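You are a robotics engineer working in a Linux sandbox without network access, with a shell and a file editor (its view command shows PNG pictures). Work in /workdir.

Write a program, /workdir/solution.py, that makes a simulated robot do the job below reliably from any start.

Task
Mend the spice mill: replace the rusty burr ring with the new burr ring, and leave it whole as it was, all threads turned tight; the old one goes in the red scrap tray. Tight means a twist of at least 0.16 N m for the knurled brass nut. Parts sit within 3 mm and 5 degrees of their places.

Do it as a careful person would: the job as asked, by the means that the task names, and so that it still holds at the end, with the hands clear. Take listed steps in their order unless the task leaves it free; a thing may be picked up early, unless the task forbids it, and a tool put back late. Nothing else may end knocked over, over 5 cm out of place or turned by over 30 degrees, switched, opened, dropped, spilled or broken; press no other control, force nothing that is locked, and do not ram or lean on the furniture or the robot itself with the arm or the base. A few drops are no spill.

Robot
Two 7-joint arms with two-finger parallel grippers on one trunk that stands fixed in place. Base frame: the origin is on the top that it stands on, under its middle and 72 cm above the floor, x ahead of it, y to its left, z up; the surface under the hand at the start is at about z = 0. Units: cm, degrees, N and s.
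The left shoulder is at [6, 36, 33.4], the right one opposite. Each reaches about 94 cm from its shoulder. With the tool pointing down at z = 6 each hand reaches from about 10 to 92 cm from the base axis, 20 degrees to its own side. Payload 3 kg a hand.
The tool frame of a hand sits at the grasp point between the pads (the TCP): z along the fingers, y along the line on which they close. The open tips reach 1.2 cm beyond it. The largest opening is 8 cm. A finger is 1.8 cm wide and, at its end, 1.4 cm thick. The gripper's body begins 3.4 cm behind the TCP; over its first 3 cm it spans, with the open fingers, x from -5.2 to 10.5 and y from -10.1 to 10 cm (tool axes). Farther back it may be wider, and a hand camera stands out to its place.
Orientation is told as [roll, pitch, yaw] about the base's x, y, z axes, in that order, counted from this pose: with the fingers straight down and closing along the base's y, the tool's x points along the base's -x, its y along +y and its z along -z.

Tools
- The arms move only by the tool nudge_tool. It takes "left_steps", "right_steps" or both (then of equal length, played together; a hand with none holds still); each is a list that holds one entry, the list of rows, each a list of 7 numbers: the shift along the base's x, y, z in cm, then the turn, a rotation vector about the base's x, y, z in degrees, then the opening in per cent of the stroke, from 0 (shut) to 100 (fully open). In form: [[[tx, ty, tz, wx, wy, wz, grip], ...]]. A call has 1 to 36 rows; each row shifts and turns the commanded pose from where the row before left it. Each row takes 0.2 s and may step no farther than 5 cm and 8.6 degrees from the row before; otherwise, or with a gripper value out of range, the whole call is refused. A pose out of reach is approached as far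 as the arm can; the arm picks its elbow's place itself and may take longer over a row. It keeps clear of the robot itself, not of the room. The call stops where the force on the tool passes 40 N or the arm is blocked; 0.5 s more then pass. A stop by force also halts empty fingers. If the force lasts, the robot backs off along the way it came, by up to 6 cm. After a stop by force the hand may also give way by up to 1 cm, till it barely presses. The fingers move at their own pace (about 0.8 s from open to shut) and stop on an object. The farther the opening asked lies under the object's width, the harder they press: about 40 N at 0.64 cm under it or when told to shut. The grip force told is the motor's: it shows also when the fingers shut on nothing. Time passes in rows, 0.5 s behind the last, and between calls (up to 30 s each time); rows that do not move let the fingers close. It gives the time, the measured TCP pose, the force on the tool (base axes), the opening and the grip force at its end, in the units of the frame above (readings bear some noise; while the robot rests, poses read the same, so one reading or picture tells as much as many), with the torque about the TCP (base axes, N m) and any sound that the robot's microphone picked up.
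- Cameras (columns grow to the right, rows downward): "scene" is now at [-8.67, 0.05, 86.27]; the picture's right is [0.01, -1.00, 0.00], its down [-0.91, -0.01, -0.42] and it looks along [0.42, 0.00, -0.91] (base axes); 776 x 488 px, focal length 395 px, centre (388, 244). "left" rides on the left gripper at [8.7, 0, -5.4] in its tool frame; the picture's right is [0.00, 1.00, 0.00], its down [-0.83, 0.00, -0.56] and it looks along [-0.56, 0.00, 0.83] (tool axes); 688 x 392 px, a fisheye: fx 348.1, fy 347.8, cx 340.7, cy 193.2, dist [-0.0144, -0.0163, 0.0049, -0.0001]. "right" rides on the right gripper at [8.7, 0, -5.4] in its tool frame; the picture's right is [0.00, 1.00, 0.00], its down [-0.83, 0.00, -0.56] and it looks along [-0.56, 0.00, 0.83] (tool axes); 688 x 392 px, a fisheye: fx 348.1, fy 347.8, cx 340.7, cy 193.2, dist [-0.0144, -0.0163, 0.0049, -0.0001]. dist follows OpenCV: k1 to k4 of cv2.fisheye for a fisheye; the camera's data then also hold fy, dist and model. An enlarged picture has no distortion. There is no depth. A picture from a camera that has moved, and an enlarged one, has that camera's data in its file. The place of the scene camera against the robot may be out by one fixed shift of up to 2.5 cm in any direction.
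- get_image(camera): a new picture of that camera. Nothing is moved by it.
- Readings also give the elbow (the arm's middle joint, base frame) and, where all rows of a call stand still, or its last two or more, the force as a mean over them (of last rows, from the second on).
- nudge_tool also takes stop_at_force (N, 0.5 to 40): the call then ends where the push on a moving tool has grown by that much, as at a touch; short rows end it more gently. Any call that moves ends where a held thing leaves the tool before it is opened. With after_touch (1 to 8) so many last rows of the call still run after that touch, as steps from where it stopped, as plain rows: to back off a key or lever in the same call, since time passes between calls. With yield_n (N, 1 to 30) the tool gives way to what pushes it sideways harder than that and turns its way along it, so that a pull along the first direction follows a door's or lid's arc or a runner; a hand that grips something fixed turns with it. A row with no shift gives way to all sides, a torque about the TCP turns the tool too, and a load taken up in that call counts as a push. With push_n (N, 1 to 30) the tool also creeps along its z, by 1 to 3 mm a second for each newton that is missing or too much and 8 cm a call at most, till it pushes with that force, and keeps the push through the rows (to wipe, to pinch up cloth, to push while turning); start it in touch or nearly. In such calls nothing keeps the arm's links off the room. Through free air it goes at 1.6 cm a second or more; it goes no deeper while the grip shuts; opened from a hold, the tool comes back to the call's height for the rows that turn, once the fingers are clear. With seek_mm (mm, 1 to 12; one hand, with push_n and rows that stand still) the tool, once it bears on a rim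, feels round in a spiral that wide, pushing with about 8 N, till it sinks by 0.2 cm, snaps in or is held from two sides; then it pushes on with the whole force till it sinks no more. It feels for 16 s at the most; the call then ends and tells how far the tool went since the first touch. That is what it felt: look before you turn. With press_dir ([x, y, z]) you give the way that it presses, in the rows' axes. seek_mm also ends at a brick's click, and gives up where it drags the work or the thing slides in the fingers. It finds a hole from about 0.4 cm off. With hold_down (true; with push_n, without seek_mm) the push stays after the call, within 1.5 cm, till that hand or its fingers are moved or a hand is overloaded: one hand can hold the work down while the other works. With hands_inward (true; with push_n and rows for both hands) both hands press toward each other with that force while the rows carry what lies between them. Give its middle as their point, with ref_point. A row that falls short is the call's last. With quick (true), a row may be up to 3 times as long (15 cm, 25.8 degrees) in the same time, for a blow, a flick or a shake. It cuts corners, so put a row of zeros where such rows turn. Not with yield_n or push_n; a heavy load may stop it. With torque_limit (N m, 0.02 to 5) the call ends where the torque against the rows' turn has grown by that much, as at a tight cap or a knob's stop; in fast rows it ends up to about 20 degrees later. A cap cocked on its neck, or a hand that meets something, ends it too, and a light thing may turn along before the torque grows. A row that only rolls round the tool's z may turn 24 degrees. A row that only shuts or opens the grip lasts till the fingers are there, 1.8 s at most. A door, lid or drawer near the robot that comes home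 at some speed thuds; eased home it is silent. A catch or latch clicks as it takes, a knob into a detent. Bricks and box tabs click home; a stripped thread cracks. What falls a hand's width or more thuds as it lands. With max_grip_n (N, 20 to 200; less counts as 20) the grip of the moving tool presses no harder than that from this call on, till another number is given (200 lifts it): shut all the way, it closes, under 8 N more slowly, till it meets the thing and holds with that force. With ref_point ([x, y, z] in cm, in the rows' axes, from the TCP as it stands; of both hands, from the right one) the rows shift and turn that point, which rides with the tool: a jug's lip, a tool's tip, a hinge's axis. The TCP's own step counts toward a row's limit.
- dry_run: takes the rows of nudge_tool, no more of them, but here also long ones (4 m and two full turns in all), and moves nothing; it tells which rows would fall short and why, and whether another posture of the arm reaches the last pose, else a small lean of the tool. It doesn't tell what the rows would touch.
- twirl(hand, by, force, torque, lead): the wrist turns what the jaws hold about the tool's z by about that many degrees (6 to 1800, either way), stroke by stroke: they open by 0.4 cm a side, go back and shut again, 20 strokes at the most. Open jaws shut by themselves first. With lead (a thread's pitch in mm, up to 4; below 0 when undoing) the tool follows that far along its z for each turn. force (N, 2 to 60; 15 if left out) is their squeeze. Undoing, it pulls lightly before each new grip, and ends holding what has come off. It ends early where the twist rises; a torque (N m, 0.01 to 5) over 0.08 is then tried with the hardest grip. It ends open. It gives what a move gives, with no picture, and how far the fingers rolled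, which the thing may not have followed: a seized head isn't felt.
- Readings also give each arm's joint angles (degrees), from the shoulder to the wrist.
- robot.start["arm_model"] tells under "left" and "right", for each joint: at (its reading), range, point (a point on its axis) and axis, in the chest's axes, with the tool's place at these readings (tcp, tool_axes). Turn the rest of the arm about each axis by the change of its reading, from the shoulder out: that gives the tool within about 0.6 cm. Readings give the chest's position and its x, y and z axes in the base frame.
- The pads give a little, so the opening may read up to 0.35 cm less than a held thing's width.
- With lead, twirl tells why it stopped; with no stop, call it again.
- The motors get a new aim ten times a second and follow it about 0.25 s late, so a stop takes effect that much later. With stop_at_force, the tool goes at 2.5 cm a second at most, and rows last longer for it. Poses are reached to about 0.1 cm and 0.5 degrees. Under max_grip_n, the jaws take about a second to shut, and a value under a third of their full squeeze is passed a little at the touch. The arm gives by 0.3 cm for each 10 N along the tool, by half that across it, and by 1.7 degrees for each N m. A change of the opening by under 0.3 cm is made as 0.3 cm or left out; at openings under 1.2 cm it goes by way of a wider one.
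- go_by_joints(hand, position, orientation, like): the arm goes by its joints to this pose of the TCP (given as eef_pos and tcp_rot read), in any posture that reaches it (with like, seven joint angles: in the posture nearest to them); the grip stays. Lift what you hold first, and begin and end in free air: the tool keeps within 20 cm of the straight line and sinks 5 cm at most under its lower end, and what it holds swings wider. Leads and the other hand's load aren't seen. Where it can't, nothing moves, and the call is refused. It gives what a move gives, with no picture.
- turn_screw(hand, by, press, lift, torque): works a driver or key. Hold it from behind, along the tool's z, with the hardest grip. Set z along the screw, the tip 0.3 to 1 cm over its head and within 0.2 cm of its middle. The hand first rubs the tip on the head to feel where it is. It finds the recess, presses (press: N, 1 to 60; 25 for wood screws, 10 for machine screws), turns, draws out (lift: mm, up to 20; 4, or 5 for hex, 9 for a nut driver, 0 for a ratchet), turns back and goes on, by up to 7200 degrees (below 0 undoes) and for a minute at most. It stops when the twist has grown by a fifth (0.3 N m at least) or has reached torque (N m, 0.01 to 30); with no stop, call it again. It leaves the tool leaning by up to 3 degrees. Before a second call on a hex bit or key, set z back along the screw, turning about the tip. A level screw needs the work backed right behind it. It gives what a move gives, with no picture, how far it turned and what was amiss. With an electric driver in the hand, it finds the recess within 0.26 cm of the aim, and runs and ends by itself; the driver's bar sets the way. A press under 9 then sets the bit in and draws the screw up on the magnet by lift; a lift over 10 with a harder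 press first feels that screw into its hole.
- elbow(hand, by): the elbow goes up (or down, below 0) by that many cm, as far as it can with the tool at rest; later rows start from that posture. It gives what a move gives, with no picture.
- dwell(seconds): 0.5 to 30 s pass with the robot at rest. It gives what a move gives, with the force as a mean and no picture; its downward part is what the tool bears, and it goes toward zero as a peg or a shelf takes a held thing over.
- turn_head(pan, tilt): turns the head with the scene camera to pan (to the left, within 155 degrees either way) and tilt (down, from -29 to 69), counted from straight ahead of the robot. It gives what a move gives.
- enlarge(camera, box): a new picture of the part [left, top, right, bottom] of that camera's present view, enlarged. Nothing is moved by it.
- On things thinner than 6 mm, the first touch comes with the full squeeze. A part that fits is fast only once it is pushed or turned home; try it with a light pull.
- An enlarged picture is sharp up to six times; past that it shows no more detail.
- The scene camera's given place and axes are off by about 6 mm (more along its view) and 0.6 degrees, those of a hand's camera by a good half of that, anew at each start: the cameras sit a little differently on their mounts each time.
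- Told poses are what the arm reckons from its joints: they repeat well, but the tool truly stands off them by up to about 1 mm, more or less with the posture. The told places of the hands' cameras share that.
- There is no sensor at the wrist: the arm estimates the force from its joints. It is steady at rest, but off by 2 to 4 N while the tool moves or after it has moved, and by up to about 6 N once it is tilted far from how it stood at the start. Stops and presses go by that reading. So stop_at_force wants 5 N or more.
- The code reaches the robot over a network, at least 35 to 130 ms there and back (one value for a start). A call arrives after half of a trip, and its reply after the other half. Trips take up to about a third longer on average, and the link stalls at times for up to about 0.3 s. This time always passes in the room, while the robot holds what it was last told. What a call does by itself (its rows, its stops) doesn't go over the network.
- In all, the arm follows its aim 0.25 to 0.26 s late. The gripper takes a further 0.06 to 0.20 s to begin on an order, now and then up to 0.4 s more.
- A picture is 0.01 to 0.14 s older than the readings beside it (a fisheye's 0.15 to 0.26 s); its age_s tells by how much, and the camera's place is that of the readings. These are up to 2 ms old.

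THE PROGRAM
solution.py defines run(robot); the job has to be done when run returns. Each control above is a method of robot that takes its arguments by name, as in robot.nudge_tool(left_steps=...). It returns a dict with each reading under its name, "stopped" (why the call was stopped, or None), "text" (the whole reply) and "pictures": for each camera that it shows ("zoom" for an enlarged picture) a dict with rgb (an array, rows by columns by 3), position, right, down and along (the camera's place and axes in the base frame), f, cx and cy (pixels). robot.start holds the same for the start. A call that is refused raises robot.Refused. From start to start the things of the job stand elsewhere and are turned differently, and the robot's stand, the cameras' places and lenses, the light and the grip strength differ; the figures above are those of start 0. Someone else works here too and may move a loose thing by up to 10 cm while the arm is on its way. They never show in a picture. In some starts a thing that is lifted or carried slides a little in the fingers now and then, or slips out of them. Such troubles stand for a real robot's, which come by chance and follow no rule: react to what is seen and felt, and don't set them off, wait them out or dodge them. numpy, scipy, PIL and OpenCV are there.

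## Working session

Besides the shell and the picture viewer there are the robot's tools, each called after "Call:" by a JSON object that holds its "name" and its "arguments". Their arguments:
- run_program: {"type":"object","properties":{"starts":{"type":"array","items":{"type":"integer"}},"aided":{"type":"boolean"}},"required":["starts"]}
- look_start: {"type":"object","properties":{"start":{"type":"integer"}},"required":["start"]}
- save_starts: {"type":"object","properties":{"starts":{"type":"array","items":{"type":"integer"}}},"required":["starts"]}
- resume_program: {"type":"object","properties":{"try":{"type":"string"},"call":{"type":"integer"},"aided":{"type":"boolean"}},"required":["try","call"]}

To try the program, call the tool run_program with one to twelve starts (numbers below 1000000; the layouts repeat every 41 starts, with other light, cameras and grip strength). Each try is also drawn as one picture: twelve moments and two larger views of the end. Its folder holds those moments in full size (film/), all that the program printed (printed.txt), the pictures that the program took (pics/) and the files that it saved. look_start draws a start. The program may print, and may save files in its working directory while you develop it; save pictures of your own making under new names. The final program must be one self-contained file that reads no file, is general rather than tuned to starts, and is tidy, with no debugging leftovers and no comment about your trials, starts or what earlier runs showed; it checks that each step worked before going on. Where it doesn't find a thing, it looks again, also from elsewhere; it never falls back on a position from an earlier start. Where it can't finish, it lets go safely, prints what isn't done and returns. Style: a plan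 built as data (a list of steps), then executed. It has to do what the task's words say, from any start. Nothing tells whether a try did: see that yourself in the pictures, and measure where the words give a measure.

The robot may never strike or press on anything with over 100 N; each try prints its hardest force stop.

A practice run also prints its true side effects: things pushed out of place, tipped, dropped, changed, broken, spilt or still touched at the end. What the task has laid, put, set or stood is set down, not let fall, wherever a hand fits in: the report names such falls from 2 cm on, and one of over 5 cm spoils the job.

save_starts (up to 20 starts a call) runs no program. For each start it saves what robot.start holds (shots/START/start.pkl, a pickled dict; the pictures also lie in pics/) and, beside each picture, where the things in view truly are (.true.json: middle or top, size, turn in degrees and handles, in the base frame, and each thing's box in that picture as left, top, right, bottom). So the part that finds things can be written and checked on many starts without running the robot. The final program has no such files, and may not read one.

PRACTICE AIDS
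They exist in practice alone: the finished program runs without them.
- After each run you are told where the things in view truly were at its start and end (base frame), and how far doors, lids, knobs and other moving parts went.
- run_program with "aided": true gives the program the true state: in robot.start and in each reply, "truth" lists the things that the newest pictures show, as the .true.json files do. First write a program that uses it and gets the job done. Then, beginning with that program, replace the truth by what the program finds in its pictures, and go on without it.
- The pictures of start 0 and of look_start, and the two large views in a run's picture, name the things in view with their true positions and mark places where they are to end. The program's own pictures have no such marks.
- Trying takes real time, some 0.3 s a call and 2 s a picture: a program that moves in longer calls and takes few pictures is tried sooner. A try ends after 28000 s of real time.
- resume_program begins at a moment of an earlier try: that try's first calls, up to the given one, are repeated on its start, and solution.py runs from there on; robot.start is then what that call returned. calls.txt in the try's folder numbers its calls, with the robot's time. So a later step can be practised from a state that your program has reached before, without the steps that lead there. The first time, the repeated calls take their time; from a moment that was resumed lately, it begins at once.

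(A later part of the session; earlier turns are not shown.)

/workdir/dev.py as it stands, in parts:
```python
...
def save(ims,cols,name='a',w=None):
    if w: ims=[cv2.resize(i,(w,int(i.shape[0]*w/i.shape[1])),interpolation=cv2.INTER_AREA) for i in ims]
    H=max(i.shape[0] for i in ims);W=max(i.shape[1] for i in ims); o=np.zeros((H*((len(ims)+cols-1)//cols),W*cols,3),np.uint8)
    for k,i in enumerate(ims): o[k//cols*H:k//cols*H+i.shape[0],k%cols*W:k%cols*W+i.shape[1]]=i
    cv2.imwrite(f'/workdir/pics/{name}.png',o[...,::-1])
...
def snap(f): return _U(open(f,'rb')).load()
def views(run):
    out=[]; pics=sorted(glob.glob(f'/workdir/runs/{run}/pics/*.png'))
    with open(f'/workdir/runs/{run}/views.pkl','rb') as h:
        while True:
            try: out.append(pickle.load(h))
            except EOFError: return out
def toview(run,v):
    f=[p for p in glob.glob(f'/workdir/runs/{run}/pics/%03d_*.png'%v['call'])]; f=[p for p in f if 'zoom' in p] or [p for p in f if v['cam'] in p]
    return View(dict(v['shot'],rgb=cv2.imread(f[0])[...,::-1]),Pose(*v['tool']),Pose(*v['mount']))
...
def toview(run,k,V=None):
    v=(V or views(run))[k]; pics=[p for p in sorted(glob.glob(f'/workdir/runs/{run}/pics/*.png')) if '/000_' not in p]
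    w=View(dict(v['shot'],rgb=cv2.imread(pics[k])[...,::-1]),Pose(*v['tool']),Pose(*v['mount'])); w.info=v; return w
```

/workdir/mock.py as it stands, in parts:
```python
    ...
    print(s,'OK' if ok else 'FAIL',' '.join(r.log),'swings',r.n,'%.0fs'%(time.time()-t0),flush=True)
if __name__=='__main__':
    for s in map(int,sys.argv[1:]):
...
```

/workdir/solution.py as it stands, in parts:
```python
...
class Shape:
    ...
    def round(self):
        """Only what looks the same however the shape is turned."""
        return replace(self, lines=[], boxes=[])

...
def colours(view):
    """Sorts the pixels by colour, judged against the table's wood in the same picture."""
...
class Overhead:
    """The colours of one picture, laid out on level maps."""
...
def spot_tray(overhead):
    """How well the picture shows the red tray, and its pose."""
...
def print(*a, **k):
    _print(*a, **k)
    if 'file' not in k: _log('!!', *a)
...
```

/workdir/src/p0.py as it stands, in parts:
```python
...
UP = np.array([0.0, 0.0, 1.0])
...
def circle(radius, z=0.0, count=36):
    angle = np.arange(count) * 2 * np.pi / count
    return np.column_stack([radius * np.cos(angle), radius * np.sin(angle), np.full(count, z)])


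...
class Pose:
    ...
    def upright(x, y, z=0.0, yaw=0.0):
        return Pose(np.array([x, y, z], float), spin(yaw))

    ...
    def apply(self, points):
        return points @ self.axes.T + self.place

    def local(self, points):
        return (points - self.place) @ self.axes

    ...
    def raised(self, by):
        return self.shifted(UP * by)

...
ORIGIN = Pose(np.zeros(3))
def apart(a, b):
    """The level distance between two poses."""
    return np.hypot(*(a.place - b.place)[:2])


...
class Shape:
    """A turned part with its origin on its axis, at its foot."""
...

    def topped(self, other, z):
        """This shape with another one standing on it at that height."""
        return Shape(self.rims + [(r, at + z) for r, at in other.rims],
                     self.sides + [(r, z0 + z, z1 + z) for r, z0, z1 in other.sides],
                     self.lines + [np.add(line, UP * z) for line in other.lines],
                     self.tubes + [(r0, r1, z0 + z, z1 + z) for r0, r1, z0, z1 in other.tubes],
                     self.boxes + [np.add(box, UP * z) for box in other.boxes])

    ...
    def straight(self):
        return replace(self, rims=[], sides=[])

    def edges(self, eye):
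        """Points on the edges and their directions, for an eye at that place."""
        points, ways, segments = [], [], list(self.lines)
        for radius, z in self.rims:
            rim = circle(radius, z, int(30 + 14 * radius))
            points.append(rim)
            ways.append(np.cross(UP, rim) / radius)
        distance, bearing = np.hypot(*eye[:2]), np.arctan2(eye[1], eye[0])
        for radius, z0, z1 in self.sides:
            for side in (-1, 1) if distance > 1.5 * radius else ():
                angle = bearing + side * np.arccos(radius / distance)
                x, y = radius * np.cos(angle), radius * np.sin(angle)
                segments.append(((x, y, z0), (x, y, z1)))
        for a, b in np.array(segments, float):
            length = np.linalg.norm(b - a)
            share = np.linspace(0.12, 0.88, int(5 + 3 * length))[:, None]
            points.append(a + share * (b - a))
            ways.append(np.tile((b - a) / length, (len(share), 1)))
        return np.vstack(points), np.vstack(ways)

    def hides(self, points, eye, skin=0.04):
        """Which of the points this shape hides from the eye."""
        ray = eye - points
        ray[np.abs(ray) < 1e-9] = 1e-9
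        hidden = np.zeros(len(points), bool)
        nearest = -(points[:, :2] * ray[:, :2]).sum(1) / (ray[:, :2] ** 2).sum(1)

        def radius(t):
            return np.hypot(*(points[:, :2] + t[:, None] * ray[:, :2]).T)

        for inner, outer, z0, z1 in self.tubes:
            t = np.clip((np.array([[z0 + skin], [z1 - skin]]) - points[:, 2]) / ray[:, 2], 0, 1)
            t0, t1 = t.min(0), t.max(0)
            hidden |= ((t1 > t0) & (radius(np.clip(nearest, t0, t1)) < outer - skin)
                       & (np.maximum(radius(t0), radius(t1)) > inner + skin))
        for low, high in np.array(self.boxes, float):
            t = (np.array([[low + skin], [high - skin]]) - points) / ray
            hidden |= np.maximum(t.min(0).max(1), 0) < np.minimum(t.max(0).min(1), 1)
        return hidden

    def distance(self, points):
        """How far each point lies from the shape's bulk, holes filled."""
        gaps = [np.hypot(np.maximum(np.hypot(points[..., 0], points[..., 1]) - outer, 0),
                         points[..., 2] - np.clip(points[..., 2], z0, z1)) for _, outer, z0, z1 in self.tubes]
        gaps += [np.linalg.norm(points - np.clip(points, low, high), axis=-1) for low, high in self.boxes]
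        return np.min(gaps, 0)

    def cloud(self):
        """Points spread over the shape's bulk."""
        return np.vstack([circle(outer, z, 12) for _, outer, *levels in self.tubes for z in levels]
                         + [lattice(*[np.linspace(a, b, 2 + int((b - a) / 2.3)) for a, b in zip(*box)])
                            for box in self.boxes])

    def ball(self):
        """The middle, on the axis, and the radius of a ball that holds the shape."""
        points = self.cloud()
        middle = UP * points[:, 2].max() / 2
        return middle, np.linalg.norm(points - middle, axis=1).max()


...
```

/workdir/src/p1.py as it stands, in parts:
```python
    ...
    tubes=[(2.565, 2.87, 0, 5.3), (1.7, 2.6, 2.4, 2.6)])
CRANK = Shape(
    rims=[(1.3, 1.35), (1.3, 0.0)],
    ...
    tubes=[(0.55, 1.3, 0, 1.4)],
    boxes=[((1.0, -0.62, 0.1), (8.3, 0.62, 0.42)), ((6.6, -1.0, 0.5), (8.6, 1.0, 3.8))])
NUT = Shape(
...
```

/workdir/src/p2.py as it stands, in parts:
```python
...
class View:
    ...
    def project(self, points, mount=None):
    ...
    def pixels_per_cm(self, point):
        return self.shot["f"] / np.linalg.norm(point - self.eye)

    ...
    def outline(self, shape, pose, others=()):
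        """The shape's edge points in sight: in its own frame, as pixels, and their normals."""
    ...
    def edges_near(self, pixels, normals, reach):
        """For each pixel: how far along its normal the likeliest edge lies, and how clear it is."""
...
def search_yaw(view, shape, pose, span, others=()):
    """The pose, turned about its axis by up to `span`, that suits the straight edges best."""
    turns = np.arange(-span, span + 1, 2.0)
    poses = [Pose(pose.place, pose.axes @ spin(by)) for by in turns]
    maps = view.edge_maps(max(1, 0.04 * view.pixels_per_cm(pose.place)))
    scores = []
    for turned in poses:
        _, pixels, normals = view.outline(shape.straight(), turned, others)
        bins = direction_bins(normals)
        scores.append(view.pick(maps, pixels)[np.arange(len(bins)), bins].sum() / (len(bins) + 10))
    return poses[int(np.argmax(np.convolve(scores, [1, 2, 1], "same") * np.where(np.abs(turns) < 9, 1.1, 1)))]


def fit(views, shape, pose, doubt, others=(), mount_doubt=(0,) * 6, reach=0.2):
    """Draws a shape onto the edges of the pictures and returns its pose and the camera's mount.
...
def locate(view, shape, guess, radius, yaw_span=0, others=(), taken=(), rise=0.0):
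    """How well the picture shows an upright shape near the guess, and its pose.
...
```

```bash
cd /workdir; cat > t28.py <<'E'
from dev import *
run='022_start150'; V=views(run); w=toview(run,31,V)
c=colours(w); print([ (c==i).mean().round(3) for i in range(5)])
red, green, blue = np.moveaxis(w.tone, -1, 0)
warmth, redness = red - blue, red - green
likely = (warmth > 0.3) & (warmth < 1.1) & (redness > 0.05) & (redness < 0.5 * warmth)
print(np.median(warmth[likely]),np.median(redness[likely]), redness[215:250,270:380].mean(), redness[195:220,280:380].min(),redness[195:220,280:380].max())
print(spot_tray(Overhead(w)))
E
python t28.py; ls -la --time-style=full-iso runs/022_start153/step*.pkl runs/022_start153/solution.py | awk '{print $7,$9}'
```

```text
[np.float64(0.0), np.float64(0.32), np.float64(0.659), np.float64(0.017), np.float64(0.004)]
0.5054705 0.18841505 0.7604311 0.19891882 0.81779456
(0.0, Pose(place=array([ -50., -125.,    0.]), axes=array([[ 0.,  1.,  0.],
       [-1.,  0.,  0.],
       [ 0.,  0.,  1.]])))
00:13:54.988766158 runs/022_start153/solution.py
00:13:56.011780789 runs/022_start153/step0.pkl
00:14:30.627782054 runs/022_start153/step1.pkl
00:51:38.399863477 runs/022_start153/step10.pkl
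01:03:50.203890224 runs/022_start153/step11.pkl
00:15:18.311783797 runs/022_start153/step2.pkl
00:16:18.479785996 runs/022_start153/step3.pkl
00:33:53.639824561 runs/022_start153/step4.pkl
00:35:52.511828906 runs/022_start153/step5.pkl
00:38:03.231833683 runs/022_start153/step6.pkl
00:43:52.099846434 runs/022_start153/step7.pkl
00:46:45.155852759 runs/022_start153/step8.pkl
00:49:07.275857954 runs/022_start153/step9.pkl
```

```bash
cd /workdir; grep -l "left the tool\|slipped\|thud" runs/*/log.txt runs/*/printed.txt runs/*/calls.txt 2>/dev/null; for f in $(grep -l "left the tool\|slipped\|thud" runs/*/log.txt); do echo "### $f"; grep -v 'enlarge\|get_image\|fit (\|match' $f | grep -B5 -A1 -m1 "left the tool\|slipped\|thud" | cut -c1-220; done; grep '^   truth' runs/022_start150/log.txt | cut -c1-50; grep twirl runs/022_start1{25,50,53}/log.txt | cut -c1-260
```

```text
runs/019_start4/log.txt
runs/019_start5/log.txt
runs/022_start125/log.txt
runs/019_start4/printed.txt
runs/019_start5/printed.txt
runs/022_start125/printed.txt
### runs/019_start4/log.txt
  #242 t560  go_by l  [24.97, -5.06, 11.36] [0.1, 0.1, -30.1] F [1.0, 0.6, 0.5] gap 4.38 q [ 64   8   2 147   0  25  36] d1 
      locate (24.96 -5.03 0.00|-150.0^0.0) r3 -> (24.85 -5.41 -0.11|-150.0^0.0) q 0.76
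  #245 t566  nudge l {'stop_at_force': 7.0} [24.77, -5.38, 2.29] [0.1, 0.1, -30.1] F [0.9, 1.1, -0.6] gap 4.38  left joints allow a turn about the tool's z of: [290.0, -130.0]
  #248 t569  nudge l {'stop_at_force': 7.0} [24.81, -5.44, 1.38] [-0.2, 0.0, -29.7] F [0.2, 0.8, 1.6] gap 4.38  left joints allow a turn about the tool's z of: [290.0, -130.0]
  #249 t571  nudge l  [24.81, -5.43, 1.37] [-0.2, 0.0, -29.7] F [0.3, 1.1, 1.9] gap 2.71  left joints allow a turn about the tool's z of: [290.0, -130.0]
  #250 t573  nudge l  [24.81, -5.38, 11.37] [-0.3, 0.0, -29.7] F [1.4, 0.9, 1.2] gap 0.0  left joints allow a turn about the tool's z of: [290.0, -90.0] | stopped in row 7 (left hand): the held thing left the tool; the c
!! screw the nut tight: the nut has slipped out of the fingers
### runs/019_start5/log.txt
  #163 t429  nudge r  [46.21, -14.23, 12.48] [0.0, 45.0, -37.2] F [-0.5, 2.1, -2.3] gap 4.1  right joints allow a turn about the tool's z of: [90.0, -300.0]
> check_hold right
      hold: tcp in part (0.01 0.05 2.51|82.1^45.0) tilt 45.0
> approach right  mill
  #166 t432  go_by r  [46.24, -14.21, 18.52] [0.1, 45.0, -37.2] F [0.8, 2.2, -1.4] gap 4.13 q [ 10  13   5 126  35  74  33] d0 
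  #167 t432  go_by r  [46.26, -14.21, 18.55] [0.1, 45.0, -37.2] F [-0.3, 2.9, -1.3] gap 0.0 q [ 10  13   5 126  35  74  33] d46 heard: thud | stopped (right hand): the held thing left the tool; the commanded pose is now 
!! put the new ring in the mill: the new ring has slipped out of the fingers
### runs/022_start125/log.txt
  #72 t302  nudge l  [18.37, -14.61, 16.15] [0.0, 0.1, -65.8] F [-0.7, 0.6, 0.1] gap 2.38  
  #73 t304  nudge l  [18.39, -14.55, 26.18] [0.0, 0.1, -65.9] F [-1.0, 1.4, -1.0] gap 2.38  
> check_hold left
      hold: tcp in part (-0.20 0.08 1.32|-23.9^5.1) tilt -5.0
> park left
  #76 t309  go_by l  [18.81, 1.13, 17.34] [-0.7, -5.3, -24.2] F [-1.5, 1.4, 0.8] gap 0.0 q [ 92 -16 -24 163 -20  28  61] d1 heard: thud | stopped (left hand): the held thing left the tool; the commanded pose is now the m
!! take off the crank: the crank has slipped out of the fingers
   truth green spi [23.2, -21.8, 8.6] -135.0; new 
   truth green spi [23.2, -21.8, 8.6] -135.0; new 
   truth green spi [23.2, -21.8, 8.6] -135.0; new 
   truth green spi [23.2, -21.8, 8.6] -135.0; new 
   truth green spi [23.2, -21.8, 8.6] -132.0; new 
   truth green spi [23.2, -21.8, 8.6] -132.0; new 
   truth green spi [23.2, -21.8, 8.6] -132.0; new 
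runs/022_start125/log.txt:  #46 t120  twirl l {'by': -1080} [18.3, -14.66, 18.03] [0.3, 0.0, 17.9] F [-0.9, 0.8, 0.6] gap 4.16  fingers rolled: -810.0 | strokes: 6
runs/022_start125/log.txt:  #47 t193  twirl l {'by': -1080} [18.42, -14.63, 18.31] [-0.2, 0.5, 17.4] F [-0.7, 1.8, -1.2] gap 4.05  fingers rolled: -900.0 | strokes: 6
runs/022_start125/log.txt:  #48 t266  twirl l {'by': -1080} [18.45, -14.61, 18.99] [-0.4, 0.3, 17.5] F [-1.2, 0.8, -0.9] gap 2.57  fingers rolled: -900.0 | strokes: 6 | stopped: it has come off its thread and is still held
runs/022_start150/log.txt:  #46 t121  twirl l {'by': -1080} [23.3, -21.84, 17.79] [-0.4, 0.0, 26.1] F [1.2, -0.8, -0.3] gap 4.16  fingers rolled: -941.0 | strokes: 6
runs/022_start150/log.txt:  #47 t194  twirl l {'by': -1080} [23.26, -21.86, 18.12] [0.1, -0.6, 16.3] F [-1.1, -1.7, -0.3] gap 4.06  fingers rolled: -890.0 | strokes: 6
runs/022_start150/log.txt:  #48 t256  twirl l {'by': -1080} [23.23, -21.91, 18.17] [0.4, 0.1, -95.1] F [-0.1, -0.9, 0.1] gap 3.99  fingers rolled: -430.0 | strokes: 6
runs/022_start150/log.txt:  #49 t323  twirl l {'by': -1080} [23.25, -21.79, 18.36] [-0.4, -0.3, 121.4] F [-0.8, -0.7, 0.9] gap 4.26  fingers rolled: -445.0 | strokes: 8
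runs/022_start150/log.txt:  #50 t333  twirl l {'by': -1080} [23.24, -21.81, 18.91] [0.2, -0.1, 21.3] F [-0.4, 0.6, 0.2] gap 2.57  fingers rolled: -260.0 | strokes: 2 | stopped: it has come off its thread and is still held
runs/022_start153/log.txt:  #46 t119  twirl l {'by': -1080} [21.73, -23.83, 17.63] [-0.2, -0.3, -138.6] F [0.0, 1.3, 0.8] gap 4.27  fingers rolled: -520.0 | strokes: 6
runs/022_start153/log.txt:  #47 t187  twirl l {'by': -1080} [21.78, -23.8, 17.92] [-0.4, 0.5, 21.6] F [-0.6, -0.6, 0.5] gap 4.06  fingers rolled: -880.0 | strokes: 6
runs/022_start153/log.txt:  #48 t251  twirl l {'by': -1080} [21.73, -23.82, 18.1] [-0.4, -0.1, 21.8] F [0.4, 0.0, 0.1] gap 4.06  fingers rolled: -720.0 | strokes: 5
runs/022_start153/log.txt:  #49 t293  twirl l {'by': -1080} [21.73, -23.77, 18.67] [-0.5, -0.2, 21.7] F [1.4, 0.2, -0.3] gap 2.55  fingers rolled: -420.0 | strokes: 5 | stopped: it has come off its thread and is still held
runs/022_start153/log.txt:  #278 t697  twirl l {'by': 1080} [21.76, -23.78, 17.87] [-0.5, -0.3, 60.9] F [0.4, -0.1, -0.7] gap 4.06  fingers rolled: 1020.0 | strokes: 7
runs/022_start153/log.txt:  #279 t759  twirl l {'by': 1080} [21.73, -23.77, 17.64] [-0.8, 0.4, 60.2] F [0.0, 1.9, -0.1] gap 4.06  fingers rolled: 900.0 | strokes: 6
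runs/022_start153/log.txt:  #280 t794  twirl l {'by': 1080} [21.72, -23.77, 17.57] [0.1, 0.5, -165.4] F [0.4, 0.5, 0.4] gap 4.03  fingers rolled: 275.0 | strokes: 4 | stopped: the twist at the wrist rose to the torque asked for
```

```bash
cd /workdir; cp -r src src_v2; python - <<'E'
import re
s=open('src/p0.py').read()
a=s.index('    def topped(self'); b=s.index('    def edges(self')
s=s[:a].rstrip('\n')+'''
    limbs: list = field(default_factory=list)    # other shapes that are fixed to it: (shape, pose)

    def topped(self, other, z):
        """This shape with another one standing on it at that height."""
        return replace(self, limbs=[*self.limbs, (other, Pose(UP * z))])

    def round(self):
        """Only what looks the same however the shape is turned."""
        return replace(self, lines=[], boxes=[],
                       limbs=[(limb.round(), at) for limb, at in self.limbs if not apart(at, ORIGIN)])

    def unround(self):
        """Only the edges that tell how the shape is turned."""
        return replace(self, rims=[], sides=[],
                       limbs=[(limb if apart(at, ORIGIN) else limb.unround(), at) for limb, at in self.limbs])

'''+s[b:]
s=s.replace('''        points, ways, segments = [], [], list(self.lines)
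''','''        points, ways, segments = [np.zeros((0, 3))], [np.zeros((0, 3))], list(self.lines)
        for limb, at in self.limbs:
            limb_points, limb_ways = limb.edges(at.local(eye))
            points.append(at.apply(limb_points))
            ways.append(limb_ways @ at.axes.T)
''')
s=s.replace('''np.minimum(t.max(0).min(1), 1)
        return hidden''','''np.minimum(t.max(0).min(1), 1)
        for limb, at in self.limbs:
            hidden |= limb.hides(at.local(points), at.local(eye))
        return hidden''')
s=s.replace('''        return np.min(gaps, 0)
''','''        return np.min(gaps + [limb.distance(at.local(points)) for limb, at in self.limbs], 0)
''')
s=s.replace('''                            for box in self.boxes])
''','''                            for box in self.boxes]
                         + [at.apply(limb.cloud()) for limb, at in self.limbs])
''')
s=s.replace('''        """The middle, on the axis, and the radius of a ball that holds the shape."""
        points = self.cloud()
        middle = UP * points[:, 2].max() / 2
''','''        """The middle and the radius of a ball that holds the shape."""
        points = self.cloud()
        middle = (points.min(0) + points.max(0)) / 2
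''')
open('src/p0.py','w').write(s)
s=open('src/p1.py').read()
s=s.replace('''CRANK = Shape(''','''KNOB = Shape(
    rims=[(0.65, 3.8)],
    sides=[(1.05, 1.7, 3.1)],
    tubes=[(0, 0.6, 0.4, 3.8), (0, 1.05, 1.5, 3.2)])
CRANK = Shape(''').replace('''    boxes=[((1.0, -0.62, 0.1), (8.3, 0.62, 0.42)), ((6.6, -1.0, 0.5), (8.6, 1.0, 3.8))])''','''    boxes=[((1.0, -0.62, 0.1), (8.3, 0.62, 0.42))],
    limbs=[(KNOB, Pose.upright(7.6, 0))])''')
open('src/p1.py','w').write(s)
s=open('src/p2.py').read().replace('shape.straight()','shape.unround()'); open('src/p2.py','w').write(s)
E
cat > t29.py <<'E'
from dev import *
ims=[]
def crop(w,im,pt,r,n=400):
    c=w.project(pt); h=r*w.pixels_per_cm(pt); s=n/2/h
    return c,s
def over(w,items,pt,r,n=400,gain=.55):
    c=w.project(pt); h=r*w.pixels_per_cm(pt); s=n/2/h
    M=np.array([[s,0,n/2-s*c[0]],[0,s,n/2-s*c[1]]]); o=cv2.warpAffine((255*(w.rgb/255.)**gain).astype(np.uint8),M,(n,n),flags=cv2.INTER_CUBIC)
    for sh,p in items:
        for u in w.outline(sh,p)[1]: cv2.circle(o,tuple(np.rint((M@[*u,1])*16).astype(int).tolist()),16,(0,255,255),-1,cv2.LINE_AA,4)
    return o
if __name__=='__main__':
  run='022_start153'; V=views(run); job=snap(f'runs/{run}/step3.pkl')[0]; m=job.hands[0].mount; mill=job.mill
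  for k,v in enumerate(V):
    if 24<v['call']<=36:
        w=toview(run,k,V); w.mount=m; p=mill.raised(14.8); ims.append(over(w,[(CRANK,p)],p.apply(np.array([7,0,2])),3))
  run='022_start125'; V=views(run)
  for k in (46,47,48,49):
    w=toview(run,k,V); p=Pose.upright(9.6,.77,0,2)
    if k<49: p,_=fit([w],replace(CRANK,limbs=[]),locate(w,CRANK,p,1.5)[1],(.3,.3,0,0,0,3)); p0=p; print(p.place,p.yaw)
    p=p0; ims.append(over(w,[(CRANK,p)],p.apply(np.array([7,0,2])),3))
  save(ims,4)
E
python t29.py
```

```text
[ 9.533  0.793 -0.189] 1.3301182117347583
[ 9.573  0.767 -0.14 ] 2.167304017070496
[ 9.555  0.769 -0.166] 1.4668666118342306
```

View /workdir/pics/a.png

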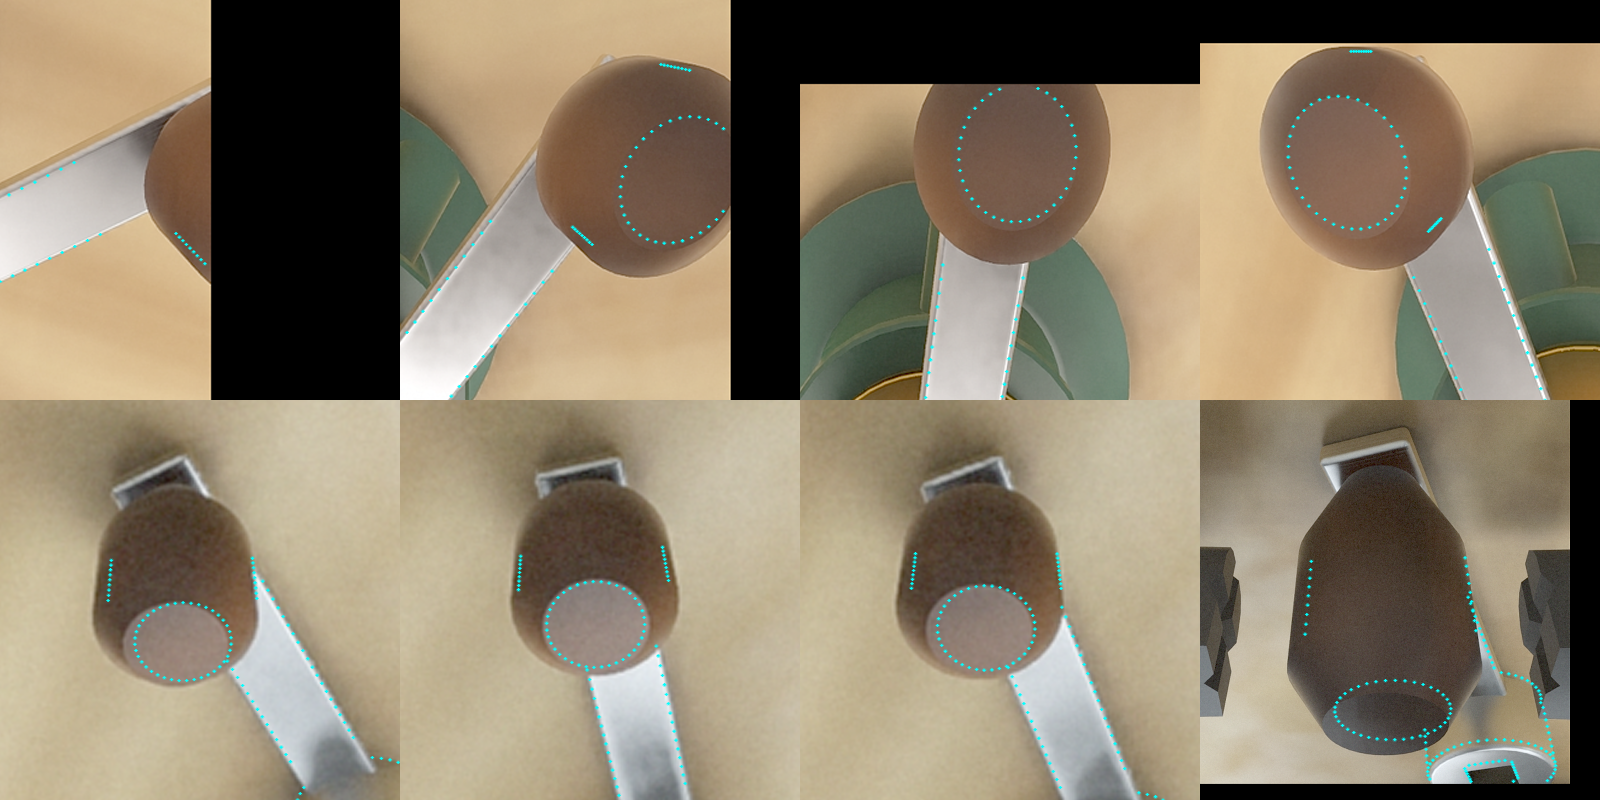

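```bash
cd /workdir; cat > t30.py <<'E'
from dev import *
from t29 import over
from scipy.optimize import minimize
data=[]
for run in sorted(glob.glob('runs/021_*'))+['runs/022_start153','runs/022_start125']:
    run=run[5:]
    try: job=snap(f'runs/{run}/step3.pkl')[0]
    except Exception as e: continue
    V=[(k,v) for k,v in enumerate(views(run)) if v['call']<=snap(f'runs/{run}/step3.pkl')[2]]
    h=job.worker; VV=views(run)
    for k,v in V[-4:]:
        w=toview(run,k,VV); w.mount=h.mount; data.append((w,job.mill.raised(14.8)))
print(len(data))
def res(sh,x):
    out=[]
    for w,p in data:
        pts,px,n=w.outline(sh,p@Pose.upright(x,0))
        if len(px)<8: continue
        off,cl=w.edges_near(px,n,0.2*w.pixels_per_cm(p.place)); out.append((cl*np.exp(-.5*(off/3)**2)).mean())
    return np.mean(out)
best=[]
for x in (7.4,7.5,7.6):
  for z in (3.7,3.8,3.9,4.0):
    best.append((x,z,[round(res(Shape(rims=[(r,z)]),x),2) for r in (.66,.7,.74)])); print(best[-1])
for x in (7.4,7.5,7.6):
    print(x,[round(res(Shape(sides=[(r,1.7,3.1)]),x),2) for r in (1.05,1.1,1.15)])
for z in (2.9,3.1,3.3,3.5): print(z,[round(res(Shape(rims=[(r,z)],tubes=[(0,r-.03,1.5,z),(0,.7,1,3.8)]),7.5),2) for r in (1.05,1.1,1.15)])
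E
python t30.py | sed 's/np.float64//g'
```

```text
56
(7.4, 3.7, [(0.17), (0.18), (0.2)])
(7.4, 3.8, [(0.25), (0.25), (0.25)])
(7.4, 3.9, [(0.34), (0.32), (0.3)])
(7.4, 4.0, [(0.27), (0.31), (0.31)])
(7.5, 3.7, [(0.34), (0.31), (0.27)])
(7.5, 3.8, [(0.47), (0.45), (0.37)])
(7.5, 3.9, [(0.44), (0.46), (0.44)])
(7.5, 4.0, [(0.34), (0.36), (0.37)])
(7.6, 3.7, [(0.4), (0.41), (0.37)])
(7.6, 3.8, [(0.42), (0.52), (0.48)])
(7.6, 3.9, [(0.38), (0.46), (0.44)])
(7.6, 4.0, [(0.34), (0.39), (0.35)])
7.4 [(0.48), (0.22), (0.12)]
7.5 [(0.68), (0.76), (0.49)]
7.6 [(0.21), (0.55), (0.83)]
2.9 [(0.22), (0.36), (0.43)]
3.1 [(0.28), (0.43), (0.44)]
3.3 [(0.35), (0.43), (0.35)]
3.5 [(0.34), (0.3), (0.24)]
```

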